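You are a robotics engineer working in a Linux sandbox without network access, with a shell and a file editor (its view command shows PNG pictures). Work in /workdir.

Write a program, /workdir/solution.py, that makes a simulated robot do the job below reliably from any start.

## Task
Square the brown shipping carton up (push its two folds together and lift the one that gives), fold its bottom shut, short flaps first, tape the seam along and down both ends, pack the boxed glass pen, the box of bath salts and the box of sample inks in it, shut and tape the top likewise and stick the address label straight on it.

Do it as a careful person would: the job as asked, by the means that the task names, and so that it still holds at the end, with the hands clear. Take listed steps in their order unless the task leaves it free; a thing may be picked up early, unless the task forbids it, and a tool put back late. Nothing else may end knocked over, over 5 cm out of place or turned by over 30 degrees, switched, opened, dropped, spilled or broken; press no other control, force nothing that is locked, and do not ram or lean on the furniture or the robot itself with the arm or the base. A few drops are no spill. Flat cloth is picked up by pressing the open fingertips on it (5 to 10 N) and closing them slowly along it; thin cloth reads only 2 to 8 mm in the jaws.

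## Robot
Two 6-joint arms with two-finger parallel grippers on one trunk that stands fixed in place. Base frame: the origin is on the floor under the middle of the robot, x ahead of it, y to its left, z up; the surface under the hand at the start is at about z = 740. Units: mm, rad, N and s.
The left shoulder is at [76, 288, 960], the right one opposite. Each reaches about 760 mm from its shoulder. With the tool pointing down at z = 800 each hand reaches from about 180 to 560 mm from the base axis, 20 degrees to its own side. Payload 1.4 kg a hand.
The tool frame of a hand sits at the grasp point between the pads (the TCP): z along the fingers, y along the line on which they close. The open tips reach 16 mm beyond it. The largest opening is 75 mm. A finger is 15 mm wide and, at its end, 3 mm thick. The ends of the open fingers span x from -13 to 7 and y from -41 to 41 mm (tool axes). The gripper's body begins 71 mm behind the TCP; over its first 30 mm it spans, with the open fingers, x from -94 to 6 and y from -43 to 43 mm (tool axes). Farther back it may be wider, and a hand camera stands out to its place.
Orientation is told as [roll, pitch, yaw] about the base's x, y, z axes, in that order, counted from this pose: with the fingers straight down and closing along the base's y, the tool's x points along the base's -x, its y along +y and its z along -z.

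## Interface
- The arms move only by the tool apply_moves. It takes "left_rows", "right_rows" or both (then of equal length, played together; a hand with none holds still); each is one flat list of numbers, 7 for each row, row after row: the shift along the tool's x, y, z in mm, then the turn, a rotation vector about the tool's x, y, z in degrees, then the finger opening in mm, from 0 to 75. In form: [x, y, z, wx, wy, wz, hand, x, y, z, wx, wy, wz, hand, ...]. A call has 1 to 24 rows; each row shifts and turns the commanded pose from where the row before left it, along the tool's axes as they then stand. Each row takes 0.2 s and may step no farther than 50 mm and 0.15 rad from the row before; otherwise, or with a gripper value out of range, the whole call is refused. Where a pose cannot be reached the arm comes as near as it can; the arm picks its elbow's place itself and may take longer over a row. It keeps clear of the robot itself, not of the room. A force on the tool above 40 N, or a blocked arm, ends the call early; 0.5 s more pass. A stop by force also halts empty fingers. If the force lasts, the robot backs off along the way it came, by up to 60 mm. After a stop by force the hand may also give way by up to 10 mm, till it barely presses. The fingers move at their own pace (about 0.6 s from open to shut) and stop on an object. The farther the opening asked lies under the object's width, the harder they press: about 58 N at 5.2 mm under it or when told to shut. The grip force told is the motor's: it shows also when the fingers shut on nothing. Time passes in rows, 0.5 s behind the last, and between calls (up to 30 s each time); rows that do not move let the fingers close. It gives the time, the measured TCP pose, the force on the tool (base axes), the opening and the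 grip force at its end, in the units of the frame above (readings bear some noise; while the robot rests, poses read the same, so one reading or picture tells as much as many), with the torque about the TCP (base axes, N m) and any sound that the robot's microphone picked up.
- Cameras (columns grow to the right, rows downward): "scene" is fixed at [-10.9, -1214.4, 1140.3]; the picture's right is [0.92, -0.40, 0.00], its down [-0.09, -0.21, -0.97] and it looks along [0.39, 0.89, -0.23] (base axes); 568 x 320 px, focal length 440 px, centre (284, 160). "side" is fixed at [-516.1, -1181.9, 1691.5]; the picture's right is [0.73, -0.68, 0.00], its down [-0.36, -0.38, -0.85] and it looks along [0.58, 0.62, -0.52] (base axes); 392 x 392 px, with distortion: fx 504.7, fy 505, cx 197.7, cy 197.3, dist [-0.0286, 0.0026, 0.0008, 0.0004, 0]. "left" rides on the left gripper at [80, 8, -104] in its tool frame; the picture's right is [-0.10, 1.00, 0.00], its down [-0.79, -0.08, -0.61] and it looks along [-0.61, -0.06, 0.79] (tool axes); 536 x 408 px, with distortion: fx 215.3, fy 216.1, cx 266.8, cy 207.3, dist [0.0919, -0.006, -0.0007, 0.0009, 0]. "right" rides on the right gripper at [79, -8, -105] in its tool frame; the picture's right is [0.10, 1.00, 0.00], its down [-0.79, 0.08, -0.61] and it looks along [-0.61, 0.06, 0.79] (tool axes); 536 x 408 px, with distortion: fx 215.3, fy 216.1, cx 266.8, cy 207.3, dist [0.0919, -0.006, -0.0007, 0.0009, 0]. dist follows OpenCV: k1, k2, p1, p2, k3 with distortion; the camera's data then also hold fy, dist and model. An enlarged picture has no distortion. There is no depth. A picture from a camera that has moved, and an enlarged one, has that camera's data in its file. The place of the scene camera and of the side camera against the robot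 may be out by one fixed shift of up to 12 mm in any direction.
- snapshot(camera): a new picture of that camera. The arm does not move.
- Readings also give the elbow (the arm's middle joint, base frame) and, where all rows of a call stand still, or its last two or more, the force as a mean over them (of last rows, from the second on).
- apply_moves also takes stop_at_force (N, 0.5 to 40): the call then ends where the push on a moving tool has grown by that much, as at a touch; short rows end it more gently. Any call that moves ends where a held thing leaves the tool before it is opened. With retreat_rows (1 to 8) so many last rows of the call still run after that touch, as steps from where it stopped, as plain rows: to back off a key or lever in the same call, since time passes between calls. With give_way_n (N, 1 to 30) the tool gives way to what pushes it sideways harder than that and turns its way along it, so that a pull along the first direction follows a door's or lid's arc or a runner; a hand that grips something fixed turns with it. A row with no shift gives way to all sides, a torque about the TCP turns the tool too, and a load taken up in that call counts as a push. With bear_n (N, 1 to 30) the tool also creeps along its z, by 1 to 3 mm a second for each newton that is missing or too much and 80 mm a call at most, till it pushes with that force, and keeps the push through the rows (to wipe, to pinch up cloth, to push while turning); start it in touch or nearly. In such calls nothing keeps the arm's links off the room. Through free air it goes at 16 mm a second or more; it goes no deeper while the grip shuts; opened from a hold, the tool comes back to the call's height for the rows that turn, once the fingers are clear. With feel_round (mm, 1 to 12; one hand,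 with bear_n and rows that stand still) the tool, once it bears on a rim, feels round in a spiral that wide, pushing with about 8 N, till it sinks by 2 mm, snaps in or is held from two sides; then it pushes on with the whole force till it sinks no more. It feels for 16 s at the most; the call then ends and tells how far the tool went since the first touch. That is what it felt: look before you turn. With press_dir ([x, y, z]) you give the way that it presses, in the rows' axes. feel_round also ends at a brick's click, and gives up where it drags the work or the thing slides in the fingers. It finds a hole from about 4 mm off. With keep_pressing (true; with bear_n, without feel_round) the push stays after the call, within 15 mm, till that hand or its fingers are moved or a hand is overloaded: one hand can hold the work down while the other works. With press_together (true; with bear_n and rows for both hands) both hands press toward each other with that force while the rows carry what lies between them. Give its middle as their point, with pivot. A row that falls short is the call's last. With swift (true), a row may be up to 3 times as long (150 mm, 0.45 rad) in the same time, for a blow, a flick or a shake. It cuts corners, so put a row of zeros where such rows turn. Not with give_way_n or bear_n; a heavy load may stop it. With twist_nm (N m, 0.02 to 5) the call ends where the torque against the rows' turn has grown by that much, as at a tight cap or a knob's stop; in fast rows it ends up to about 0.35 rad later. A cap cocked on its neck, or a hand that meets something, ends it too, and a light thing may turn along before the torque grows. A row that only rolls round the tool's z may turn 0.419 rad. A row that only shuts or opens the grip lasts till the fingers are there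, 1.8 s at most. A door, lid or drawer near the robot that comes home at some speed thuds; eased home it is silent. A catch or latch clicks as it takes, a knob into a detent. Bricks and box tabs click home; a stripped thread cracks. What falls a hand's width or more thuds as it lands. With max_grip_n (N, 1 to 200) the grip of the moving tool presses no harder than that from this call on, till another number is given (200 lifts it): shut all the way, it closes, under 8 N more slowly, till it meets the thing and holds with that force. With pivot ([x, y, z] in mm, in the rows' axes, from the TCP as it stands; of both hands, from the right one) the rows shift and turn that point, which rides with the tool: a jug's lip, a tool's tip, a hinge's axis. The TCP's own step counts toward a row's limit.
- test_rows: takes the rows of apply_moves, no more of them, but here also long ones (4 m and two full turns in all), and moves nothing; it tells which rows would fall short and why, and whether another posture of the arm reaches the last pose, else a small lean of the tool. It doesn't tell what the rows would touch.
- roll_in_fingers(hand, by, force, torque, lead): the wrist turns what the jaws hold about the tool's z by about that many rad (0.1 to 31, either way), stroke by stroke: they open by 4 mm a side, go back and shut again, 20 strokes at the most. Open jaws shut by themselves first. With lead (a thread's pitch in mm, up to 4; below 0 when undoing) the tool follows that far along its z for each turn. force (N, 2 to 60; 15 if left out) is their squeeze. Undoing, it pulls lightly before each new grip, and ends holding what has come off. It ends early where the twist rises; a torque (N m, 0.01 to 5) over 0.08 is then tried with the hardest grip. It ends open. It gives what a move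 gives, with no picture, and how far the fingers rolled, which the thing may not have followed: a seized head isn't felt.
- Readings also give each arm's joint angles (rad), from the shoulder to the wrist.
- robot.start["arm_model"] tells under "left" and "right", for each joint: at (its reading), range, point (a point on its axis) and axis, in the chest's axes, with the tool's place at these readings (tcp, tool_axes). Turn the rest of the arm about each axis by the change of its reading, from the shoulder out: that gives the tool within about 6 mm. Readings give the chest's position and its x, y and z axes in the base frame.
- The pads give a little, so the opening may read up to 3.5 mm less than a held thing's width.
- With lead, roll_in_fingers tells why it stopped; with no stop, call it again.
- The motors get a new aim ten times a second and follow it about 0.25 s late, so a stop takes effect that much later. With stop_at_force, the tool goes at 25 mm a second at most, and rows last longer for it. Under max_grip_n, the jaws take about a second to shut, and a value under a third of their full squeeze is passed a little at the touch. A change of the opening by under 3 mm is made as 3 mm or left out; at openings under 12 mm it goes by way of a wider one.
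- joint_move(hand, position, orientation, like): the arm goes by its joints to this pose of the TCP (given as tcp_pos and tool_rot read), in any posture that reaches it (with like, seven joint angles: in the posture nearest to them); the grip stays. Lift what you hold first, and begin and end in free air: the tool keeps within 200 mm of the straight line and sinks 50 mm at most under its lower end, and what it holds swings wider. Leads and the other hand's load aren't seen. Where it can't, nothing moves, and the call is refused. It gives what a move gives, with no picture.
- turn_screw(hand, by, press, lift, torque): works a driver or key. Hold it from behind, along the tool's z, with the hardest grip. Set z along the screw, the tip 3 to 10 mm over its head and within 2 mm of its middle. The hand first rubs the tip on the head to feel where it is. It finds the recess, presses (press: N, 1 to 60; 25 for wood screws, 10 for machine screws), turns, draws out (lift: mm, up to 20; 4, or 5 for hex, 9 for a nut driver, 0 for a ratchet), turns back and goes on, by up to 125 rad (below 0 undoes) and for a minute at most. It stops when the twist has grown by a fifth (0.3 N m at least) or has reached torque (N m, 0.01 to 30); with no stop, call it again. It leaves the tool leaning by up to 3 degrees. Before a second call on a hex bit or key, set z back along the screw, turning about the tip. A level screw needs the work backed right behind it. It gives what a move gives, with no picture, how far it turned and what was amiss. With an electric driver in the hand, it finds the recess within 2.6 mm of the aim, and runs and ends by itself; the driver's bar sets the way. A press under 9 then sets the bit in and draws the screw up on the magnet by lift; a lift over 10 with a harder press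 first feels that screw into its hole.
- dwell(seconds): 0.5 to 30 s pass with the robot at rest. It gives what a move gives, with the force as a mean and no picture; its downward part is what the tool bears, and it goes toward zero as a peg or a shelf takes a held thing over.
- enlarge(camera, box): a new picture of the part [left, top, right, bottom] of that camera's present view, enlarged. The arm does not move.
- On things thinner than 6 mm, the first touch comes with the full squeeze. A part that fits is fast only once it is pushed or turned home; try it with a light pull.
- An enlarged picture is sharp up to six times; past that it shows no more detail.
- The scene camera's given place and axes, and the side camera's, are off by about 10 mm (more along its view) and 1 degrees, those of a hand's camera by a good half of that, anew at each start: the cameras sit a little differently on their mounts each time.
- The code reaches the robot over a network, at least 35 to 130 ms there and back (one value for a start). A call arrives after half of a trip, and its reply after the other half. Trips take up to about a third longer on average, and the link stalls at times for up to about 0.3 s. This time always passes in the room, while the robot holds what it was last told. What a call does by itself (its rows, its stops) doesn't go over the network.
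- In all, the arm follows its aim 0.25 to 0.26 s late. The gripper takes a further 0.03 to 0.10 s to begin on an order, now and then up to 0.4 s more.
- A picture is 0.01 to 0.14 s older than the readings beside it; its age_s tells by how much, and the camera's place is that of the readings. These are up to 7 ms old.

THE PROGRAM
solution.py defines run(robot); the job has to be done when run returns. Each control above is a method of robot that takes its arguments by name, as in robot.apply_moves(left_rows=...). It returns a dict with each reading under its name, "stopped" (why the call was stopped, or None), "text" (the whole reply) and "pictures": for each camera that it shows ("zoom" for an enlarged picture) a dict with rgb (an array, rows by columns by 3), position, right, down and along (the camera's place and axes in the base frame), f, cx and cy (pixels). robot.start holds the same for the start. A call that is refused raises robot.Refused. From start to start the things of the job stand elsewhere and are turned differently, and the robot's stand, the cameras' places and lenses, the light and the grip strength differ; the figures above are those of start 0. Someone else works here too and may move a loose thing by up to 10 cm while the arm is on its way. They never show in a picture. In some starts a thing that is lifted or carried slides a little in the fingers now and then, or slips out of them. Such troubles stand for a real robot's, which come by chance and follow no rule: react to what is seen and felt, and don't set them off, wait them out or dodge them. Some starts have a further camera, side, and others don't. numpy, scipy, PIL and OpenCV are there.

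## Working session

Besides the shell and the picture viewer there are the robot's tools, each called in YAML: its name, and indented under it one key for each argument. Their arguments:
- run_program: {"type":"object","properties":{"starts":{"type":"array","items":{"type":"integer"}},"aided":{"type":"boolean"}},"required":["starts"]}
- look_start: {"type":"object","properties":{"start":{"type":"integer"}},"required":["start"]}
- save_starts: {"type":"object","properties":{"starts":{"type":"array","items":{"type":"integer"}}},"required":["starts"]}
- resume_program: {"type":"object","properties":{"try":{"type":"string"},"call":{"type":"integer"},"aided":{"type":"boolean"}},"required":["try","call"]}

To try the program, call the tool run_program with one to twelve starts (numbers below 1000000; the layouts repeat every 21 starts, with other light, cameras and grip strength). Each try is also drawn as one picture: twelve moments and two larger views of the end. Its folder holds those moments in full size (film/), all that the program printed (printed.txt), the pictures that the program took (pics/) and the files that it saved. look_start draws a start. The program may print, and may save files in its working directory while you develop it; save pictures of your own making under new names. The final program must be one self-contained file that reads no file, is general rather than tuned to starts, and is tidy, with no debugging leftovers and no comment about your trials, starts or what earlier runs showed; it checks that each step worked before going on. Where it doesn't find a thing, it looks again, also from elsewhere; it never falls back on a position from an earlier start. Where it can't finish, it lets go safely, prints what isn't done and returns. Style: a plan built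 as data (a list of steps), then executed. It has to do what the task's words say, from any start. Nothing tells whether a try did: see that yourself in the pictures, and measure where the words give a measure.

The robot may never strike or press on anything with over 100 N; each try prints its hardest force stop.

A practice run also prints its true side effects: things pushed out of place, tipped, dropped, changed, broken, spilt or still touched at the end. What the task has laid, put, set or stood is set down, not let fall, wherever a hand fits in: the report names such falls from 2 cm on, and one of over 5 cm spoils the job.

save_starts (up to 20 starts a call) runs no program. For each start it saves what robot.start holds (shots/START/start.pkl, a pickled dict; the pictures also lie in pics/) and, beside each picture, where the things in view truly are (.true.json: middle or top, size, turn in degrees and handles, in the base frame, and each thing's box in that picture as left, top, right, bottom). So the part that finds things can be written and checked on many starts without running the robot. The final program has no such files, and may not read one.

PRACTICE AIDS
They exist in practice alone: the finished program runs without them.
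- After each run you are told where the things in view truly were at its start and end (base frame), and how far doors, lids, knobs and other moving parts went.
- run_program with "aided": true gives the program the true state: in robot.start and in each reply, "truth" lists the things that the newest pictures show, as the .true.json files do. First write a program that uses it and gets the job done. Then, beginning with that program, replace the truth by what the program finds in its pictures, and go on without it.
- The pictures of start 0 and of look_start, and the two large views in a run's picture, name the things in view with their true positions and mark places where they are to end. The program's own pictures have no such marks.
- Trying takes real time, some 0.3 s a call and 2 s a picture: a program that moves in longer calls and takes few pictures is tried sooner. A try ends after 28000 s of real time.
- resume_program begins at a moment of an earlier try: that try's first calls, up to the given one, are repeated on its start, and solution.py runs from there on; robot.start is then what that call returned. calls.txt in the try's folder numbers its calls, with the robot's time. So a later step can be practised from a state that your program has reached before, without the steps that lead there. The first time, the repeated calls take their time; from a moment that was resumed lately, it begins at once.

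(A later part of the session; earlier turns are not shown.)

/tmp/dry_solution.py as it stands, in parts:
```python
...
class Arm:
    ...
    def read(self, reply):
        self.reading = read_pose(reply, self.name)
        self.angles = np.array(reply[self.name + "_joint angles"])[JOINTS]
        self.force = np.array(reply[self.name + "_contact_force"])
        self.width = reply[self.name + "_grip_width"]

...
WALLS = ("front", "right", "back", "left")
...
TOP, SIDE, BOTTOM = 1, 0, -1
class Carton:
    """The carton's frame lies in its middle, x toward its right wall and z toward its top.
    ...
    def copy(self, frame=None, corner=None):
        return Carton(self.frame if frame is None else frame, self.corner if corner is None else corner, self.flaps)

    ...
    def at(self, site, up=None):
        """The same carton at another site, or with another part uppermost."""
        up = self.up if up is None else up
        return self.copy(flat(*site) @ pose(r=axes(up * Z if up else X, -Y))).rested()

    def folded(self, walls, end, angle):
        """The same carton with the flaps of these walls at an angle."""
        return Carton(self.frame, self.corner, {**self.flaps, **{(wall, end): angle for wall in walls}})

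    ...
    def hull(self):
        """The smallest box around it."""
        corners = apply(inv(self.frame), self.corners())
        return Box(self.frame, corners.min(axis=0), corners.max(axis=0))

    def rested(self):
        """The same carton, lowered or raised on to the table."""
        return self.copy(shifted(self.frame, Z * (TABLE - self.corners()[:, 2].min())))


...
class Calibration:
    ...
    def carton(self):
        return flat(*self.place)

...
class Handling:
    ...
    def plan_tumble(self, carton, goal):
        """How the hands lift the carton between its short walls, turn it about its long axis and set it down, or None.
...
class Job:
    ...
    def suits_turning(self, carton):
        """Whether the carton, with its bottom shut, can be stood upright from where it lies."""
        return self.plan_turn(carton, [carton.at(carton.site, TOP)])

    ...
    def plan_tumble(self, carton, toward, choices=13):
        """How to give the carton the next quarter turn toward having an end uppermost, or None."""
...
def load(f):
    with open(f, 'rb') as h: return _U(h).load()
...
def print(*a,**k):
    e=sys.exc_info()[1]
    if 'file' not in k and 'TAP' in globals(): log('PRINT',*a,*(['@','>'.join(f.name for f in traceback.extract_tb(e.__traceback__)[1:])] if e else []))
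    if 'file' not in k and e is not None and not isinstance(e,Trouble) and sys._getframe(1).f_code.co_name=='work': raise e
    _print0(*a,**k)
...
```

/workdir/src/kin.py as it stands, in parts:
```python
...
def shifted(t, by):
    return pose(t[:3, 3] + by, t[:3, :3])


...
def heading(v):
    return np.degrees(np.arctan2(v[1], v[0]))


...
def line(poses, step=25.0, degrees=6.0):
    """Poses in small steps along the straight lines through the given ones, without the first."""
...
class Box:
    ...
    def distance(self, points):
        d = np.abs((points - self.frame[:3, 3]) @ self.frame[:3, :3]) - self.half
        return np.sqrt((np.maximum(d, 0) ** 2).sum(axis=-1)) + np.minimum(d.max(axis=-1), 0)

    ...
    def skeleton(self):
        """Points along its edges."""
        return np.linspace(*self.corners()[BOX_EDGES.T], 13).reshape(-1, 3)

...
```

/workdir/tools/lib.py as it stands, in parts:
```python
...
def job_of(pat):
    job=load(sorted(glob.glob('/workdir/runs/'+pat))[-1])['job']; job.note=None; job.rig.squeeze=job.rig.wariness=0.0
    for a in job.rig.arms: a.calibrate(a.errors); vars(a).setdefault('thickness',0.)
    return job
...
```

```bash
cd /workdir && cat src/taping.py; grep -n "def expect" -B2 -A14 src/handling.py; grep -n "def place_carton" -A8 src/handling.py
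```

```text
# ----------------------------------------------------------------------------------------------------------------------
# Taping a seam
# ----------------------------------------------------------------------------------------------------------------------

ROLLER, ROLLER_RADIUS = np.array([142, -49.5, 0]), 12.0
WALL_REACH, TAIL = LENGTH / 2 + BOARD + ROLLER_RADIUS, 44.0
DRAG = 0.9                                                        # N with which the running tape holds the gun back
Strip = namedtuple("Strip", "seam grasp start hold brace slopes")


def gun_at(seam, along_it, above, slope):
    """The gun's frame with its roller's axle at a place by the seam and its handle raised by a slope in degrees."""
    turned = seam[:3, :3] @ axes(-Y, X) @ rot(Z, -slope)
    return pose(apply(seam, [along_it, 0, above]) - turned @ ROLLER, turned)


def blade_reach(slope):
    """Where along the seam the roller is when the gun leans on the left wall with its blade."""
    return -LENGTH / 2 - BOARD - max(ROLLER_RADIUS, 25.5 * np.sin(np.radians(slope)) - 10 * np.cos(np.radians(slope)))


STATIONS = [(WALL_REACH + 30, -TAIL), (WALL_REACH, -TAIL), (WALL_REACH, 0), (100, 12), (50, 12),
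            (0, 12), (-50, 12), (-100, 12), (-WALL_REACH, 0), (-WALL_REACH, -TAIL), (blade_reach(50), -TAIL)]


class Taping:
    """The right hand draws the gun up the right wall, along the seam and down the left wall; the left holds the carton."""

    def __init__(self, rig, hands):
        self.rig, self.hands = rig, hands

    def plan(self, shut, grasp):
        """How to tape this carton with the gun in this grasp, or None."""
        rig, seam = self.rig, seam_of(shut)
        scene = dict(ignore=("carton", "table"), touched=[shut.boxes()] * 5, thrust=-15 * Z)
        slopes = np.array([0, 10, 20, 30, 36, 50, 60, 70, 80, 90])
        layers = [[gun_at(seam, *station, slope) @ grasp for slope in slopes] for station in STATIONS]
        costs, best = np.zeros((len(STATIONS), len(slopes))), None
        costs[:3, :-1] = costs[3, :-3] = costs[10, slopes != 50] = np.inf
        for finish in slopes[2:5]:
            costs[7:10] = np.where(slopes == finish, 0, np.inf)
            gun = rig.plan(rig.right, layers, costs, np.abs(slopes[:, None] - slopes) < 35, ignore=("carton", "arm"), grip=22)
            if gun is None:
                continue
            for spot in ([-40, 0, 0], [-50, 30, 0], [-50, 62, 0]):
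                points = apply(seam, spot) + np.outer([25, 0, 0, 0, 0], Z)
                with rig.right.supposing(push=rig.right.bend_for(gun.qs[7], -5 * Z - DRAG * seam[:3, 0], apply(inv(grasp), ROLLER))):
                    brace = rig.plan(rig.left, **fingertip_layers(points, np.tile(Z, (5, 1)), 52), **scene, others=gun.qs[[7, 7, 8, 9, 10]], grip=0)
                if brace and (best is None or gun.cost + brace.cost + spot[1] / 10 < best[0]):
                    best = gun.cost + brace.cost + spot[1] / 10, gun, brace
        if best is None:
            return None
        _, gun, brace = best
        turns, links, leans = paired_turns([0, 180], np.arange(-56, 57, 8))
        faces = np.array([seam @ pose([-55, 0, above], axes(-Y, X)) for above in (60, 30, 0, 0, 28)])
        hold = rig.plan(rig.left, faces[:, None] @ touching(0 * Y, Y, turns), ((np.abs(leans) - 40) / 25) ** 2, links, **scene,
                        others=gun.qs[[0, 0, 2, 4, 4]], grip=75)
        return hold and Strip(seam, grasp, gun.qs[0], hold, brace, slopes[gun.picks])

    def roll(self, seam, grasp, keys, **options):
        """Takes the roller through places, each with the gun's slope and its push along the seam and upward.

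        Gives where the roller has got to, by the seam."""
        arm, at = self.rig.right, apply(inv(grasp), ROLLER)
        self.rig.straight({arm: [gun_at(seam, *key[:3]) @ grasp for key in keys]},
                          {arm: [seam[:3, :3] @ [key[3], 0, key[4]] for key in keys]}, at=at, **{"step": 8, **options})
        self.note("roller", keys[-1], apply(inv(seam) @ arm.tool, at))
        return apply(inv(seam) @ arm.tool, at)

    def stick(self, roll):
        """Presses the roller on the right wall until tape is heard to come off the roll. Gives the push that it took."""
        for push in (-5, -6.5, -8):
            self.rig.heard = ""
            roll([(WALL_REACH, -TAIL - 8, 90, push, 0), (WALL_REACH, -TAIL, 90, push, 0)], rows=4)
            if "rip" in self.rig.heard:
                return push
        raise Trouble("the tape does not stick")

    def tape(self, strip, shut):
        rig, (seam, grasp, _, hold, brace, slopes) = self.rig, strip
        left, right, lengthwise = rig.left, rig.right, seam[:3, 0]
        roll = partial(self.roll, seam, grasp)
        self.hands.expect(shut)
        self.hands.go_to({left: hold}, {left: 75})
        rig.straight({left: [hold.poses[1], blend(hold.poses[1], hold.poses[2], 0.5), hold.poses[2]]}, {left: np.outer([-2, -8, -14], Z)}, rows=4)
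        self.hands.place_carton(shut)
        rig.fingers({left: 44})

        roll([(WALL_REACH + 8, -TAIL - 8, 90, 0, 0)])
        rig.settle(right, at=apply(inv(grasp), ROLLER))
        rig.straight({left: hold.poses[2]}, {left: -15 * Z + 2.5 * lengthwise}, rows=2)
        roll([(WALL_REACH, -TAIL - 8, 90, 0, 0)], rows=3)
        push = self.stick(roll)
        wall = roll([(WALL_REACH, -14, 90, push, 0)], step=5)[0]
        climbed = (roll([(WALL_REACH, above, 90, push, 0)], rows=2) for above in range(-4, 21, 4))
        reached = first((along_it for along_it, _, above in climbed if along_it < wall - 7 and above > 4), "the roller does not come up on to the carton")
        on_top = [(min(along_it, reached), above, slope, -DRAG, -6) for (along_it, above), slope in zip(STATIONS[3:8], slopes[3:8])]
        roll(on_top[:2], rows=4)
        rig.straight({left: hold.poses[3:]}, rows=3)
        rig.park(left)
        roll(on_top[2:])

        slope = slopes[9]
        self.hands.go_to({left: brace})
        rig.straight({left: brace.poses[[1, 1]]}, {left: [0 * Z, -15 * Z - 2 * lengthwise]}, rows=4)
        self.note("braced")
        if not any(roll([(along_it, 12, slope, -2 * DRAG, -4.5)], rows=2)[2] < 3 for along_it in range(-108, -160, -5)):
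            raise Trouble("the roller does not go over the carton's edge")
        above = next((above for above in (-8, -14, -20) if roll([(-WALL_REACH, above, slope, 1, 0)], rows=2)[2] < -6), -26)
        roll([(-WALL_REACH, above - 3, slope, 5, 0), (-WALL_REACH, above - 10, slope, 5, 0)], rows=4)
        roll([(-WALL_REACH, -TAIL - 4, slope, 5, 0)], step=5)
        rig.heard = ""
        for slope in (46, 52, 58):
            roll([(blade_reach(slope), -TAIL - 4, slope, 3, 0)], degrees=3)
            if "snap" in rig.heard:
                break
        roll([(blade_reach(slope) - 8, -TAIL - 4, slope, 0, 0)], rows=3)
        rig.straight({left: brace.poses[[1, 0]]}, rows=3)
        rig.park(left)
        for off in (40, 80, 130):
            if "snap" not in rig.heard:
                roll([(-WALL_REACH - off, -TAIL - 4, 72, 0, 0)], degrees=4)
        rig.straight({right: shifted(right.target, 70 * Z - 25 * lengthwise)})
137-        self.rig.obstacles["carton"] = carton.boxes()
138-
139:    def expect(self, carton, *alternatives, bent=()):
140-        """Notes what the carton should be like after the next action, what else it may be like, and which flaps are bent."""
141-        self.guesses, self.bent = [carton, self.carton, *alternatives], bent
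142-
143-    def has_room(self, stages, margin=3.0):
144-        """Whether the carton keeps clear of all other things in these stages."""
145-        def apart(boxes, others):
146-            points = np.vstack([other.skeleton() for other in others])
147-            return all(box.distance(points).min() > max(margin - self.rig.squeeze, 1) for box in boxes)
148-
149-        ours = [box for stage in stages for box in ([stage.hull()] if stage.corner < 100 else stage.boxes())]
150-        return apart(ours, self.rig.besides("carton")) and apart(self.rig.besides("carton"), ours)
151-
152-    def go_to(self, ways, grips=None):
153-        """Takes the hands through free air to where their ways begin."""
135:    def place_carton(self, carton):
136-        self.carton = carton
137-        self.rig.obstacles["carton"] = carton.boxes()
138-
139-    def expect(self, carton, *alternatives, bent=()):
140-        """Notes what the carton should be like after the next action, what else it may be like, and which flaps are bent."""
141-        self.guesses, self.bent = [carton, self.carton, *alternatives], bent
142-
143-    def has_room(self, stages, margin=3.0):
```

```bash
cd /workdir && cat src/handling.py
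```

```text
# ----------------------------------------------------------------------------------------------------------------------
# Handling the carton with the fingertips
# ----------------------------------------------------------------------------------------------------------------------


def downward_turns(count, rolls):
    """Orientations of a tool, spread evenly from straight down to a little above level."""
    k = np.arange(count) + 0.5
    heights, bearings = -1 + 1.15 * k / count, k * np.pi * (3 - np.sqrt(5))
    ways = np.column_stack([np.sqrt(1 - heights ** 2) * np.cos(bearings), np.sqrt(1 - heights ** 2) * np.sin(bearings), heights])
    return np.array([axes(way, Z) @ rot(Z, roll) for way in ways for roll in np.arange(rolls) * 360 / rolls])


COARSE_TURNS, FINE_TURNS = downward_turns(90, 16), downward_turns(220, 16)
RISE = 20                                                         # how far over their middles the upright carton's walls are clamped
STEEPEST = 13                                                     # fingertips that point down farther slide on an upright wall
LEVEL_TURNS = np.array([axes(rot(Z, swing) @ rot(X, -pitch) @ Y, Z) @ rot(Z, roll)
                        for pitch in (8, STEEPEST) for swing in range(-44, 17, 4) for roll in range(0, 360, 20)])
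TABLE_TOP = Box(pose(), [0, -2000, 0], [2000, 2000, TABLE])


def touching(point, normal, turns):
    """For each orientation, the tool's pose with which the fingertips touch a surface at this point."""
    depth = (-(normal @ turns) @ TIP_CORNERS.T).max(axis=-1)
    return poses_of(point + depth[..., None] * normal - turns @ TIP, turns)


def fingertip_layers(points, normals, lean, weight=1.0, turns=FINE_TURNS, steady=True, sliding=0.0):
    """The poses with which closed fingertips may touch each of these points, leaning by so much at most, and their costs.

    A steady hand keeps its orientation. Sliding is the cost of a pose in which the fingertips slide on upright card."""
    leans = np.degrees(np.arccos(-normals @ turns[:, :, 2].T))
    allowed = leans < lean
    useful = allowed.all(axis=0) if steady else allowed.any(axis=0)
    slides = (normals[:, 2:] < 0.65) & (-turns[:, 2, 2] > np.sin(np.radians(STEEPEST)))
    return dict(layers=[touching(point, normal, turns[useful]) for point, normal in zip(points, normals)],
                costs=np.where(allowed, weight * (leans / 60) ** 2 + sliding * slides, np.inf)[:, useful], links=steady or None)


def paired_turns(rolls, leans):
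    """Orientations with which both open fingertips touch a face that looks along y, and which may follow which."""
    turns = np.array([rot(Y, roll) @ axes(-Y, X) @ rot(Y, lean) for roll in rolls for lean in leans])
    roll, lean = np.divmod(np.arange(len(turns)), len(leans))
    return turns, (roll[:, None] == roll) & (np.abs(lean[:, None] - lean) <= 2), np.tile(leans, len(rolls))


Carry = namedtuple("Carry", "ways grips pushes end")
Bend = namedtuple("Bend", "ways bed phases")
Press = namedtuple("Press", "ways stages tracks pushes braces", defaults=[{}])
Fold = namedtuple("Fold", "press wall_of sense angles")
Creasing = namedtuple("Creasing", "walls sense lean last place radii moments")
Touch = namedtuple("Touch", "tip tilt force opening", defaults=[0 * Z, 0])
Hold = namedtuple("Hold", "corner left right")
Phase = namedtuple("Phase", "holds settle wait", defaults=[False, 0])

DRAGS = [(lean, [x, y, 9], [190, -y, 12.5]) for lean in (30, 40) for x, y in ((-40, 0), (-80, 0), (-80, -40), (-80, 40))]
SET = 0.6                                                         # the share of a bend that a crease keeps
SHORT_FOLD = Creasing(SHORT_WALLS, 1, 80, 148, 0, ([0, 90, 148], [62, 56, 38]), ([17, 60, 90, 150], [350, 370, 260, 170]))
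LONG_FOLD = Creasing(LONG_WALLS, 1, 80, 90, -20, ([0, 90], [60, 54]), ([14, 25, 55, 70, 90], [350, 430, 430, 340, 260]))
SPREADING = Creasing(LONG_WALLS, -1, 95, 20, -30, ([0, 20], [62, 62]), ([14, 25], [350, 430]))


def row_at(rows, place):
    """What lies at a place between rows."""
    k = min(int(place), len(rows) - 2)
    return (k + 1 - place) * np.array(rows[k]) + (place - k) * np.array(rows[k + 1])


def inward_and_up(normal):
    """The direction into a surface, and the one up its slope, which fades as the surface comes level."""
    normal = unit(normal)
    slope = Z - normal[2] * normal
    return np.array([-normal, slope / max(np.linalg.norm(slope), 0.5)])


def stroke(creasing, start):
    """Rows of a flap's angle, the fingertips' distance from its crease and their force, for folding it on from an angle."""
    angles = np.linspace(start, creasing.last, 2 + int((creasing.last - start) / 18))
    radii, moments = np.interp(angles, *creasing.radii), np.interp(angles, *creasing.moments)
    return np.column_stack([angles, radii, moments * np.minimum((angles - start) / (15 + 0.4 * start), 1) / radii])


def at_folds(corner, share=1.0, left_off=(0, 0, 0), right_off=(0, 0, 0)):
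    """The left fingertips on the table at the left fold, and the right ones pushing the right fold toward them."""
    sine, cosine, beyond = np.sin(np.radians(corner)), np.cos(np.radians(corner)), max(corner - 90, 0)
    fold = np.array([LENGTH / 2 + WIDTH * cosine + BOARD * sine + 5 - beyond / 15, 0, WIDTH * sine - 3.2 + beyond / 10])
    force = share * np.interp(corner, [5, 8, 12, 20, 30, 45, 60, 90], [24, 22, 19, 14, 10, 7, 5, 4])
    push, down = force * unit(fold + LENGTH / 2 * X), (2 + 0.15 * force) * (not np.any(left_off))
    return Hold(corner, Touch(np.add([-117, 0, 1], left_off), np.interp(corner, [60, 100], [45, 57]), push * [1, 1, 0] - down * Z),
                Touch(fold + right_off, np.interp(corner, [0, 30, 80, 110], [0, -10, -10, 8]), -push))


def astride(corner, along=0.0, down=0.0, right_off=(0, 0, 0), left_off=(0, 0, 0), opening=32):
    """The right fingers astride the raised fold, one on the upper wall and one on the right wall; the left ones at the left fold."""
    tilt, slope = np.interp(corner, [104, 136], [-30, -10]), np.radians(max(corner, 60))
    half = rot(Y, -tilt) @ X * opening / 2
    fold = LENGTH / 2 * X + rot(Y, -corner) @ X * WIDTH + BOARD * np.array([1 / np.tan(slope / 2), 0, 2])
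    on_wall = fold + 2 * half[2] * np.array([1 / np.tan(slope), 0, 1])
    return Hold(corner, at_folds(max(corner, 100), 0.7, left_off).left,
                Touch(on_wall - half + right_off, tilt, np.array([-along, 0, -down]), opening))


ASIDE = (-115, 0, 170)


def raising(corner):
    """The phases that push the two folds together until the walls lean past upright, and let them spring back."""
    def beyond(*angles):
        return [at_folds(max(angle, corner)) for angle in angles]
    return [Phase([at_folds(corner, 0, (-18, 0, 40), (15, 0, 48)), at_folds(corner, 0, (-7, 0, 0.5), (10, 0, 0))], settle=True),
            Phase([at_folds(corner, 0)] + beyond(2, 5, 8, 13)),
            Phase(beyond(19, 24, 30, 42, 54)),
            Phase(beyond(66, 78, 90, 100, 108, 116), wait=12),
            Phase([at_folds(104, 0), at_folds(90, 0), at_folds(76, 0), at_folds(62, 0, (-12, 0, 3), (12, 0, 0)),
                   at_folds(62, 0, (-24, 0, 45), (17, 0, 50))])]


def overbending(corner, wait=15):
    """The phases that take the walls from their resting angle to their stop, from where they spring back square."""
    return [Phase([astride(corner, right_off=(12, 0, 34)), astride(corner, right_off=(11, 0, 6))], settle=True),
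            Phase([astride(corner, 0, 1, (9, 0, 0)), astride(corner, 1, 1.5), astride((corner + 90) / 2, 3, 2.5), astride(90, 3.5, 3),
                   astride(102, 3.5, 4), astride(114, 1, 7.5)]),
            Phase([astride(114, 0.5, 7.5, left_off=off) for off in ((-26, 0, 10), (-62, 0, 60), ASIDE)]),
            Phase([astride(angle, 0, 7, left_off=ASIDE) for angle in (121, 128, 136)], wait=wait),
            Phase([astride(angle, 0, down, (4, 0, 0), ASIDE) for angle, down in ((125, 4), (114, 3), (102, 2), (90, 1))]
                  + [astride(90, 0, 0, off, ASIDE) for off in ((10, 0, 6), (14, 0, 36))])]


class Handling:
    """What the two hands do with the carton."""

    def __init__(self, rig):
        self.rig, self.carton, self.guesses, self.bent = rig, None, [], []

    def place_carton(self, carton):
        self.carton = carton
        self.rig.obstacles["carton"] = carton.boxes()

    def expect(self, carton, *alternatives, bent=()):
        """Notes what the carton should be like after the next action, what else it may be like, and which flaps are bent."""
        self.guesses, self.bent = [carton, self.carton, *alternatives], bent

    def has_room(self, stages, margin=3.0):
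        """Whether the carton keeps clear of all other things in these stages."""
        def apart(boxes, others):
            points = np.vstack([other.skeleton() for other in others])
            return all(box.distance(points).min() > max(margin - self.rig.squeeze, 1) for box in boxes)

        ours = [box for stage in stages for box in ([stage.hull()] if stage.corner < 100 else stage.boxes())]
        return apart(ours, self.rig.besides("carton")) and apart(self.rig.besides("carton"), ours)

    def go_to(self, ways, grips=None):
        """Takes the hands through free air to where their ways begin."""
        self.rig.fingers(grips or dict.fromkeys(ways, 0))
        self.rig.gather({arm: way.qs[0] for arm, way in ways.items()})
        self.rig.settle(*ways, within=1.2)
        self.note("arrived")

    def plan_touches(self, tracks, stages, leans, away=((20, 0), (20, 0)), **limits):
        """Ways for the closed fingertips along rows of points and normals, leaning by so much at most.

        They begin and end away from the surface: off it and above it by the first of these pairs, and by the others in turn."""
        rows = [0, *range(len(stages)), *[-1] * (len(away) - 1)]
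        offs, heights = np.array([away[0], *[(0, 0)] * len(stages), *away[1:]]).T
        wishes, touched = {}, [[TABLE_TOP, *stages[row].boxes()] for row in rows]
        for arm, track in tracks.items():
            points, normals = np.array(track)[rows].swapaxes(0, 1)
            points = points + offs[:, None] * normals + np.outer(heights, Z)
            lean = np.broadcast_to(leans[arm], len(stages))[rows, None]
            wishes[arm] = dict(**fingertip_layers(points, normals, lean, **limits), grip=0, ignore=("carton", "table"), room=4, touched=touched)
        return self.rig.plan_both(wishes)

    def plan_slide(self, carton, goal):
        """How two fingertips drag the flat carton to another site, or None."""
        stages = [carton] + [carton.copy(frame) for frame in line([carton.frame, goal.frame], 40, 8)]
        for lean, *spots in DRAGS if self.has_room(stages[2:] + stages[-1:]) else ():
            tracks = {arm: np.array([apply(bed_of(stage), spot) for stage in stages]) for arm, spot in zip(self.rig.arms, spots)}
            ways = self.plan_touches({arm: [(point, Z) for point in track] for arm, track in tracks.items()}, stages, dict.fromkeys(tracks, lean))
            if ways:
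                return Carry(ways, None, {arm: unit(track[-1] - track[0] + 1e-6) for arm, track in tracks.items()}, stages[-1])
        return None

    def slide(self, plan):
        rig, ways = self.rig, plan.ways
        self.expect(plan.end)
        self.go_to(ways)
        rig.straight({arm: way.poses[[1, 1]] for arm, way in ways.items()}, {arm: [0 * Z, -5 * Z] for arm in ways}, rows=3)
        rig.straight({arm: way.poses[2:-1] for arm, way in ways.items()}, {arm: 1.7 * plan.pushes[arm] - 5 * Z for arm in ways}, step=10)
        self.place_carton(plan.end)
        rig.straight({arm: way.poses[-2:] for arm, way in ways.items()}, rows=3)

    def plan_bending(self, carton, phases):
        """How both hands' closed fingertips go through the holds of these phases on the lying carton, or None."""
        def hand(touch, pitch):
            turned = bed[:3, :3] @ rot(X, pitch) @ axes(rot(Y, -touch.tilt) @ -Z, -Y)
            return pose(apply(bed, touch.tip) - turned @ TIP, turned)
        bed, holds, pitches = bed_of(carton), [hold for phase in phases for hold in phase.holds], np.arange(-24, 49, 12)
        stages = [lying_carton(bed, hold.corner) for hold in holds]
        ways = self.has_room(stages[::2]) and self.rig.plan_both({
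            arm: dict(layers=[[hand(getattr(hold, arm.name), pitch) for pitch in pitches] for hold in holds], costs=(pitches / 40) ** 2,
                      links=np.abs(pitches[:, None] - pitches) <= 12, grip=getattr(holds[0], arm.name).opening, ignore=("carton", "table"), room=2,
                      touched=[[TABLE_TOP, *stage.boxes()] for stage in stages])
            for arm in self.rig.arms})
        return Bend(ways, bed, phases) if ways else None

    def bend(self, plan):
        """Takes the fingertips through the phases, and checks that the carton keeps up with them."""
        rig, (ways, bed, phases), done = self.rig, plan, 0
        self.expect(*(lying_carton(bed, corner) for corner in (phases[-1].holds[-1].corner + 3, 78, 48, 32, 16)))
        self.go_to(ways, {arm: getattr(phases[0].holds[0], arm.name).opening for arm in ways})
        for phase in phases:
            part, done = slice(done, done + len(phase.holds)), done + len(phase.holds)
            thrusts = {arm: [bed[:3, :3] @ getattr(hold, arm.name).force for hold in phase.holds] for arm in ways}
            rig.straight({arm: way.poses[part] for arm, way in ways.items()}, thrusts, rows=4)
            self.place_carton(lying_carton(bed, phase.holds[-1].corner))
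            self.note("bent", phase.holds[-1].corner)
            if phase.settle:
                rig.settle(rig.right, within=0.6)
            if max(gap(arm.tool, arm.target)[0] for arm in ways) > 28:
                raise Trouble("the fingertips have slipped off the carton")
            if phase.wait:
                rig.call("dwell", seconds=phase.wait)

    def plan_tumble(self, carton, goal):
        """How the hands lift the carton between its short walls, turn it about its long axis and set it down, or None.

        The left hand's open fingertips turn it; it pivots on the closed fingertips of the right."""
        rig = self.rig
        frames = [carton.copy(frame).rested().frame for frame in line([carton.frame, goal.frame], 70, 15)]
        frames = [carton.frame] * 2 + [shifted(frame, 20 * Z) for frame in [carton.frame] + frames] + frames[-1:] * 2
        stages = [carton.copy(frame) for frame in frames]
        if not self.has_room([carton.copy(frame) for frame in line(frames[3:], 25, 7.6)], 12):
            return None
        spot = np.array([0, BOARD / 2, RISE * (TOP in (carton.up, goal.up))])
        faces = {arm: np.array([stage.wall(carton.short_wall(arm.side)) for stage in stages]) @ pose(spot) for arm in rig.arms}
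        for face in faces.values():
            face[[0, -1]] = face[[0, -1]] @ pose(22 * Y)
        turns, links, leans = paired_turns(np.arange(0, 360, 15), np.arange(-21, 29, 7))
        drives = faces[rig.left][:, None] @ touching(0 * Y, Y, turns)
        on_wall = spot[2] + 41 * np.abs(turns[:, 2, 1]) < HEIGHT / 2 - 10
        costs = np.where(on_wall & (-drives[..., 2, 2] <= np.sin(np.radians(STEEPEST))), (leans / 25) ** 2, np.inf)
        pivots = fingertip_layers(faces[rig.right][:, :3, 3], faces[rig.right][:, :3, 1], 36, 3, LEVEL_TURNS)
        scene = dict(ignore=("carton",), touched=[stage.boxes() for stage in stages])
        ways = rig.plan_both({rig.left: dict(layers=drives, costs=costs, links=links, grip=75, **scene), rig.right: dict(**pivots, grip=0, **scene)})
        pushes = {arm: -face[:, :3, 1] for arm, face in faces.items()}
        return Carry(ways, {rig.left: 75, rig.right: 0}, pushes, stages[-1]) if ways else None

    def tumble(self, plan, force=9.0):
        rig, (ways, grips, pushes, end) = self.rig, plan
        self.expect(end, self.carton.at(end.site))
        self.go_to(ways, grips)
        rig.straight({arm: shifted(way.poses[1], 2 * pushes[arm][1]) for arm, way in ways.items()}, rows=5)
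        rig.straight({arm: way.poses[1] for arm, way in ways.items()}, {arm: force * pushes[arm][1] for arm in ways}, rows=4)
        self.note("clamped")
        rig.straight({arm: way.poses[2:-1] for arm, way in ways.items()}, {arm: force * pushes[arm][2:-1] for arm in ways}, step=12, degrees=3)
        self.note("carried")
        self.place_carton(end)
        rig.straight({arm: way.poses[-2:] for arm, way in ways.items()}, rows=4)

    def bear(self, plan, places, extras, share=1.0):
        """Takes the fingertips to places on their ways, counted in stages, with a share of their pushes and of some extra ones."""
        goals, forces = {}, {}
        for arm, place in places.items():
            k, poses = min(int(place), len(plan.stages) - 2), plan.ways[arm].poses
            goals[arm] = blend(poses[k + 1], poses[k + 2], place - k)
            forces[arm] = share * (row_at(plan.pushes[arm], place) + extras[arm] @ inward_and_up(row_at(plan.tracks[arm], place)[1]))
        self.rig.straight(goals, forces, rows=2)

    def work_along(self, plan, parts, within, hold=0):
        """Takes the fingertips through the stages in so many steps each, pushing into the card and up along it as hard as it takes to
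        keep within so many mm of their ways. Gives the place that they have got to and their extra pushes."""
        self.go_to(plan.ways)
        extras, last = dict.fromkeys(plan.ways, np.zeros(2)), len(plan.stages) - 1
        for place in [*np.linspace(0, last, int(last * parts) + 1), *[last] * hold]:
            bracing = [arm for arm, since in plan.braces.items() if place > since]
            extras.update(dict.fromkeys(bracing, np.zeros(2)))
            ways = {arm: inward_and_up(row_at(plan.tracks[arm], place)[1]) for arm in extras if arm not in bracing}
            for _ in range(4 if place == last else 6):
                self.bear(plan, dict.fromkeys(extras, place), extras)
                lags = np.array([ways[arm] @ arm.lag() for arm in ways])
                lags[:, 1] -= np.clip(lags[:, 1], -3, 3)
                for arm, lag in zip(ways, lags):
                    extras[arm] = np.clip(extras[arm] + 0.6 * lag * [arm.stiffness(ways[arm][0]), arm.stiffness(Z)], [-5, -3], [9, 5])
                self.note("borne", place, *(arm.thrust for arm in self.rig.arms))
                if np.abs(lags).max() < within / 2 if place == last else max(lags.max(), -lags[:, 1].min()) < within:
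                    break
            if lags[:, 0].max() > 12 or max(np.linalg.norm(arm.lag()) for arm in ways) > 22:
                return place - 0.01, extras
            if place == last and hold:
                self.rig.call("dwell", seconds=2)
        return last, extras

    def pull_up(self, arms):
        """Takes hands that have lost their way on the carton straight up from where they are."""
        self.rig.straight({arm: arm.tool for arm in arms}, rows=2)
        for arm, _ in product(arms, range(3)):
            with suppress(Trouble):
                self.rig.straight({arm: shifted(arm.target, 25 * Z - 6 * unit((arm.target[:3, 3] - arm.chain.points[0]) * [1, 1, 0]))})

    def plan_push(self, carton, goal):
        """How two fingertips push the standing carton toward another site, or None.

        They slide on its walls. So they either shove it crosswise by a long wall, or move it lengthwise and turn it by its short walls;
        where these are out of reach, they guide or turn it between its long walls."""
        def between_long_walls(lever):
            leftward = np.sign(seam_of(carton)[1, 1]) * Y
            return {arm: (arm.side * ((WIDTH / 2 + BOARD) * leftward + lever * np.cross(Z, leftward)), arm.side * leftward) for arm in arms}

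        turning, arms = goal.site[2] - carton.site[2], self.rig.arms
        midway = seam_of(carton.at((carton.site + goal.site) / 2))
        lengthwise, crosswise, _ = (goal.site - carton.site) * [1, 1, 0] @ midway[:3, :3]
        normal, lever = -np.sign(crosswise) * Y, np.clip(140 * turning / (abs(lengthwise) + 1), -45, 45)
        shove = (abs(crosswise) / 6, crosswise * midway[:3, 1] + np.clip(turning, -abs(crosswise) / 2, abs(crosswise) / 2) * Z,
                 {arm: ((WIDTH / 2 + BOARD) * normal - 70 * arm.side * X, normal) for arm in arms})
        twirl = (max(abs(lengthwise) / 6, abs(turning) / 3), lengthwise * midway[:3, 0] + turning * Z,
                 {arm: (-arm.side * ((LENGTH / 2 + BOARD) * X + lever * Y), -arm.side * X) for arm in arms})
        guide = (abs(crosswise) / 7, crosswise * midway[:3, 1], between_long_walls(0))
        swing = (min(abs(turning) / 15, 1), np.clip(turning, -30, 30) * Z, between_long_walls(60 * np.sign(turning)))
        for need, move, touches in sorted([shove, twirl, guide, swing], key=lambda choice: -choice[0]):
            stages = [carton] + [carton.copy(frame) for frame in line([carton.frame, carton.at(carton.site + move).frame], 30, 12)]
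            tracks = {arm: [(apply(seam, point - 42 * Z), seam[:3, :3] @ normal) for seam in map(seam_of, stages)] for arm, (point, normal) in touches.items()}
            ways = need >= 1 and self.has_room(stages[1:]) and self.plan_touches(
                tracks, stages, dict.fromkeys(arms, 70), [(20, 0), (16, 0), (30, 130)], weight=2, turns=COARSE_TURNS, steady=False)
            if ways:
                return Press(ways, stages, tracks, dict.fromkeys(arms, np.zeros((len(stages), 3))))
        return None

    def push(self, plan):
        self.expect(plan.stages[-1])
        place, _ = self.work_along(plan, 2, 4)
        self.note("pushed")
        self.rig.obstacles["carton"] = self.carton.boxes() + plan.stages[-1].boxes()
        if place < len(plan.stages) - 1:
            self.pull_up(plan.ways)
        else:
            self.rig.straight({arm: way.poses[-2:] for arm, way in plan.ways.items()})

    def plan_folding(self, carton, creasing):
        """How the closed fingertips fold two upper flaps, inward or outward by the sense of the creasing; or None.

        The short flaps are folded together; a tube that stands askew would collapse between sliding fingertips. Of the long ones, the
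        first is folded while the other hand holds the carton low on the second flap, and the second while the first is held down."""
        askew = carton.up == BOTTOM and creasing is SHORT_FOLD and abs(carton.corner - 90) > 3
        carton, end, arms, sense = carton.copy(corner=90), carton.up, self.rig.arms, creasing.sense
        wall_of = {arm: carton.short_wall(arm.side) if creasing.walls == SHORT_WALLS else carton.long_wall(arm.side) for arm in arms}
        starts = {arm: np.clip(sense * carton.flaps[wall, end], -20, 80) for arm, wall in wall_of.items()}
        strokes = {arm: stroke(creasing, starts[arm] if creasing is LONG_FOLD else min(starts.values())) for arm in arms}
        angles, tracks, pushes, braces, leans = {}, {}, {}, {}, dict.fromkeys(arms, creasing.lean)
        if creasing is LONG_FOLD:
            second, leader = sorted(arms, key=lambda arm: starts[arm] - 8 * arm.side)
            holding = [[starts[second] + 1.4 * push, 34, push] for push in strokes[leader][:, 2] * np.cos(np.radians(strokes[leader][:, 0]))]
            holding[-1], count = [starts[second] - 12, 40, 0], len(strokes[second]) + 1
            braces[leader], leans[leader] = len(holding) - 1, [creasing.lean] * len(holding) + [36] * count
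            strokes = {leader: np.vstack([strokes[leader], [[90, 54, 14]] * count]),
                       second: np.vstack([holding, [starts[second] - 8, 60, 0], strokes[second]])}
        for arm in arms:
            angles[arm], radii, forces = strokes[arm].T
            faces = np.array([carton.flap(wall_of[arm], end, sense * angle) for angle in angles[arm]]) @ np.diag([1, sense, 1, 1])
            tracks[arm] = [(apply(face, [creasing.place * arm.side, BOARD / 2, radius]), face[:3, 1]) for face, radius in zip(faces, radii)]
            pushes[arm] = -faces[:, :3, 1] * forces[:, None]
        for arm, since in braces.items():
            pushes[arm][since:] -= pushes[self.rig.other(arm)][since:] * [1, 1, 0]
        stages = [carton.folded([wall_of[arms[0]]], end, sense * ours).folded([wall_of[arms[1]]], end, sense * theirs)
                  for ours, theirs in zip(*angles.values())]
        ways = self.plan_touches(tracks, stages, leans, [(14, 0), (0, 0)], weight=4, turns=COARSE_TURNS, steady=False, sliding=15 * askew)
        return ways and Fold(Press(ways, stages, tracks, pushes, braces), wall_of, sense, angles)

    def fold(self, plan, hold=3):
        """Folds flaps step by step, holds them for their creases to set, and lets them spring back. Tells whether they went all the way."""
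        (press, wall_of, sense, angles), carton = plan, self.carton
        flaps = [(wall, carton.up) for wall in wall_of.values()]
        self.expect(carton, bent=flaps)
        place, extras = self.work_along(press, 2.3, 6, hold)
        self.note("folded", place)
        places, backs = np.linspace(0, place, 200), {}
        for arm, wall in wall_of.items():
            passed = np.interp(places, range(len(press.stages)), angles[arm])
            resting = max(SET * passed[-1], sense * carton.flaps[wall, carton.up])
            backs[arm] = [max(places[passed <= angle], default=0) for angle in np.linspace(passed[-1], resting - 6, 5)[1:]]
            carton = carton.folded([wall], carton.up, sense * resting)
        self.expect(carton, bent=flaps)
        if place < len(press.stages) - 1:
            self.pull_up(press.ways)
            return False
        for k, share in enumerate((0.6, 0.3, 0.1, 0)):
            self.bear(press, {arm: back[k] for arm, back in backs.items()}, extras, share)
        self.place_carton(carton)
        self.rig.straight({arm: shifted(arm.target, 22 * unit(0.7 * Z + row_at(press.tracks[arm], back[-1])[1])) for arm, back in backs.items()})
        with suppress(Trouble):
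            self.rig.straight({arm: shifted(arm.target, 20 * Z) for arm in backs})
        return True
```

```bash
cd /workdir && grep -n "sites\|table\|calib" runs/105_start201/log.txt | cut -c1-330; cat > /tmp/t.py <<'EOF'
exec(open('/workdir/tools/lib.py').read())
job=job_of('105_start201/ck_*_s13.pkl')
print({k:(v.frame[:2,3].round(),round(heading(v.frame[:,0]))) for k,v in dict(job.goods,gun=job.gun,label=job.label).items()})
print(job.stands,job.landings,job.sites)
c=load(glob.glob('/workdir/runs/105_start201/cases/0466_carton.pkl')[0])['found']
print(c.site,c.corner,c.flaps)
hands=job.hands
def why(carton,goal):
    frames = [carton.copy(frame).rested().frame for frame in line([carton.frame, goal.frame], 70, 15)]
    frames = [carton.frame] * 2 + [shifted(frame, 20 * Z) for frame in [carton.frame] + frames] + frames[-1:] * 2
    ours=[carton.copy(frame).hull() for frame in line(frames[3:], 25, 7.6)]
    out={}
    for k,v in job.rig.obstacles.items():
        if k=='carton': continue
        pts=np.vstack([o.skeleton() for o in v]); d=min(b.distance(pts).min() for b in ours)
        pts=np.vstack([o.skeleton() for o in ours]); d=min(d,min(b.distance(pts).min() for b in v))
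        out[k]=round(d,1)
    return out
tray=Carton(np.eye(4)).folded(WALLS,BOTTOM,90)
for name,cc in (('ideal',tray),('seen',c)):
    st=cc.at(job.stands[BOTTOM],BOTTOM); g=st.at(job.stands[TOP],SIDE)
    t0=time.time()
    print(name,why(st,g),bool(hands.plan_tumble(st,g)),why(g,g.at(g.site,TOP)),bool(job.suits_turning(g)),time.time()-t0)
EOF
python3 /tmp/t.py
```

```text
3:2 0s STEP 1 find the carton and calibrate the arms on it
5:55 115s STEP 2 find the table and the things on it
6:55 115s   calib [ 490.7 -206.7  -93.3] [-0.3 -0.1 -0.   5.5 -0.6  0.5  0.6  1.7 -0.1 -0.  -0.2] [-0.1 -0.   0.3  0.1 -1.3  2.5 -0.6 -1.7  0.1 -0.3 -0.5]
12:63 130s   table [ 240. -955.] 0.0 board [ 775.7 -323.1]
16:63 130s   sites {1: [450, -165, 3], -1: [430, -170, 3], 0: [380.0, -200.0, -5.0]} {1: 40, -1: 40} {1: [405.0, -195.0, 11.0], -1: [430.0, -170.0, 11.0]} [ 450 -165    3]
{'pen': (array([296., 278.]), 90), 'bath salts': (array([447., 301.]), -89), 'inks': (array([536., 275.]), -90), 'gun': (array([ 299., -739.]), 13), 'label': (array([589.,  18.]), 0)}
{1: array([ 405., -195.,   11.]), -1: array([ 430., -170.,   11.])} {-1: array([ 430, -170,    3]), 1: array([ 450, -165,    3])} {1: array([ 450, -165,    3]), -1: array([ 430, -170,    3]), 0: array([ 380., -200.,   -5.])}
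[ 432.6 -169.6   12.4] 88.69377074855085 {('front', 1): np.float64(0.18919959044628584), ('front', -1): np.float64(89.99717072416891), ('right', 1): np.float64(1.0734142514946878), ('right', -1): np.float64(89.99979196807782), ('back', 1): np.float64(0.0), ('back', -1): np.float64(89.99313459338049), ('left', 1): np.float64(1.8329762363234081), ('left', -1): np.float64(89.99989138194954)}
ideal {'room': np.float64(125.1), 'label': np.float64(18.4), 'bath salts': np.float64(294.4), 'pen': np.float64(249.4), 'inks': np.float64(273.8), 'tape gun': np.float64(339.8)} True {'room': np.float64(142.5), 'label': np.float64(28.8), 'bath salts': np.float64(310.3), 'pen': np.float64(264.1), 'inks': np.float64(288.8), 'tape gun': np.float64(335.3)} True 0.42556333541870117
seen {'room': np.float64(124.5), 'label': np.float64(17.2), 'bath salts': np.float64(292.7), 'pen': np.float64(247.7), 'inks': np.float64(272.1), 'tape gun': np.float64(338.1)} False {'room': np.float64(142.1), 'label': np.float64(28.7), 'bath salts': np.float64(308.6), 'pen': np.float64(262.4), 'inks': np.float64(287.1), 'tape gun': np.float64(333.6)} True 0.25042152404785156
```

```bash
cd /workdir && grep -n "def clearance" -A75 src/rig.py | sed -n 1,140p
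```

```text
214:    def clearance(self, arm, qs, ignore=(), grip=None, other=None, touched=(), thrust=None):
215-        """For rows of joint angles, how near the arm and its load come to anything.
216-
217-        The other arm counts where it stands, or at the given angles; ignore names obstacles, "table" or "arm".
218-        The touched boxes count as well, but not for the fingertips, which push with the given thrust."""
219-        centres, radii = arm.balls(qs, grip)
220-        heights = centres[..., 2] - radii - TABLE
221-        room = np.minimum(heights[:, :len(arm.link_of)].min(axis=1) - 6, 200)
222-        if "table" not in ignore:
223-            room = np.minimum(room, heights.min(axis=1))
224-        for box in TRUNK:
225-            room = np.minimum(room, (box.distance(centres[:, 4:]) - radii[4:]).min(axis=1))
226-        if room.min() < 30:
227-            guarded, sizes = arm.commanded_balls(qs, grip)
228-            room = np.minimum(room, (TRUNK[0].distance(guarded[:, 4:]) - sizes[4:]).min(axis=1))
229-        shoulder = np.linalg.norm(centres[:, 15:, None] - centres[:, None, :4], axis=-1) - radii[15:, None] - radii[:4]
230-        room = np.minimum(room, shoulder.min(axis=(1, 2)) - 10)
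231-        for box in self.besides(*ignore):
232-            room = np.minimum(room, (box.distance(centres) - radii).min(axis=1))
233-        for box in touched:
234-            apart = box.distance(centres[:, :-8]) - radii[:-8]
235-            room = np.minimum(room, (apart + np.where(radii[:-8] < 8.5, 8, 0)).min(axis=1))
236-        if "arm" not in ignore:
237-            partner = self.other(arm)
238-            room = np.minimum(room, between((centres, radii), partner.balls(partner.goal if other is None else other)) - 8)
239-            theirs = partner.commanded_balls((partner.goal if other is None else other) + partner.push)
240-            for aims in [qs] if thrust is None else [qs, qs + arm.bend_for(qs, thrust)]:
241-                room = np.minimum(room, between(arm.commanded_balls(aims, grip), theirs) - 6 - self.wariness)
242-        return room
243-
244-    def plan(self, arm, layers, costs=0.0, links=None, touched=None, others=None, room=5.0, **scene):
245-        """Finds the best row of poses, one out of each layer, or None.
246-
247-        Links tell which choice may follow which (True: only the same one); else any that differs little may. For each
248-        layer, touched gives boxes that only the fingertips may come near, and others the other arm's angles."""
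249-        layers = np.asarray(layers)
250-        qs, slack = (a.reshape(layers.shape[:2] + a.shape[1:]) for a in arm.chain.inverse(layers))
251-        price = np.where(slack > 0, costs + 60 * np.maximum(0.3 - slack, 0) ** 2, np.inf)
252-        alive, totals, parents = [], None, []
253-        for k in range(len(layers)):
254-            here = np.flatnonzero(np.isfinite(price[k]))
255-            if k and len(here):
256-                allowed = here[:, None] == alive[-1] if links is True else np.ones((len(here), len(totals)), bool)
257-                to, of = np.nonzero(allowed if np.ndim(links) < 2 else links[np.ix_(here, alive[-1])])
258-                steps, ways = np.abs(qs[k, here[to]] - qs[k - 1, alive[-1][of]]), np.full(allowed.shape, np.inf)
259-                ways[to, of] = np.where(steps.max(axis=1) < 0.9, totals[of] + 6 * (steps ** 2).sum(axis=1), np.inf)
260-                here, ways = (a[np.isfinite(ways).any(axis=1)] for a in (here, ways))
261-            if not len(here):
262-                return None
263-            free = self.clearance(arm, qs[k, here], other=None if others is None else others[k],
264-                                  touched=touched[k] if touched else (), **scene)
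265-            good = free >= room - self.squeeze
266-            if not good.any():
267-                return None
268-            totals = price[k, here[good]] + 0.01 * np.maximum(25 - free[good], 0) ** 2
269-            if k:
270-                totals += ways[good].min(axis=1)
271-                parents.append(ways[good].argmin(axis=1))
272-            alive.append(here[good])
273-        picks = [np.argmin(totals)]
274-        for parent in parents[::-1]:
275-            picks.insert(0, parent[picks[0]])
276-        picks = [options[pick] for options, pick in zip(alive, picks)]
277-        rows = np.arange(len(layers))
278-        return Way(layers[rows, picks], qs[rows, picks], picks, totals.min())
279-
280-    def choose(self, arm, ways, costs=0.0, **options):
281-        """The best of several rows of poses, or None."""
282-        return self.plan(arm, np.swapaxes(ways, 0, 1), np.divide(costs, len(ways[0])), True, **options)
283-
284-    def plan_both(self, wishes):
285-        """Ways for both arms that keep clear of each other, or None. The wishes are the arguments of plan."""
286-        best = None
287-        for leader, follower in (self.arms, self.arms[::-1]):
288-            one = self.plan(leader, **{**wishes[leader], "ignore": (*wishes[leader].get("ignore", ()), "arm")})
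289-            if one is None:
```

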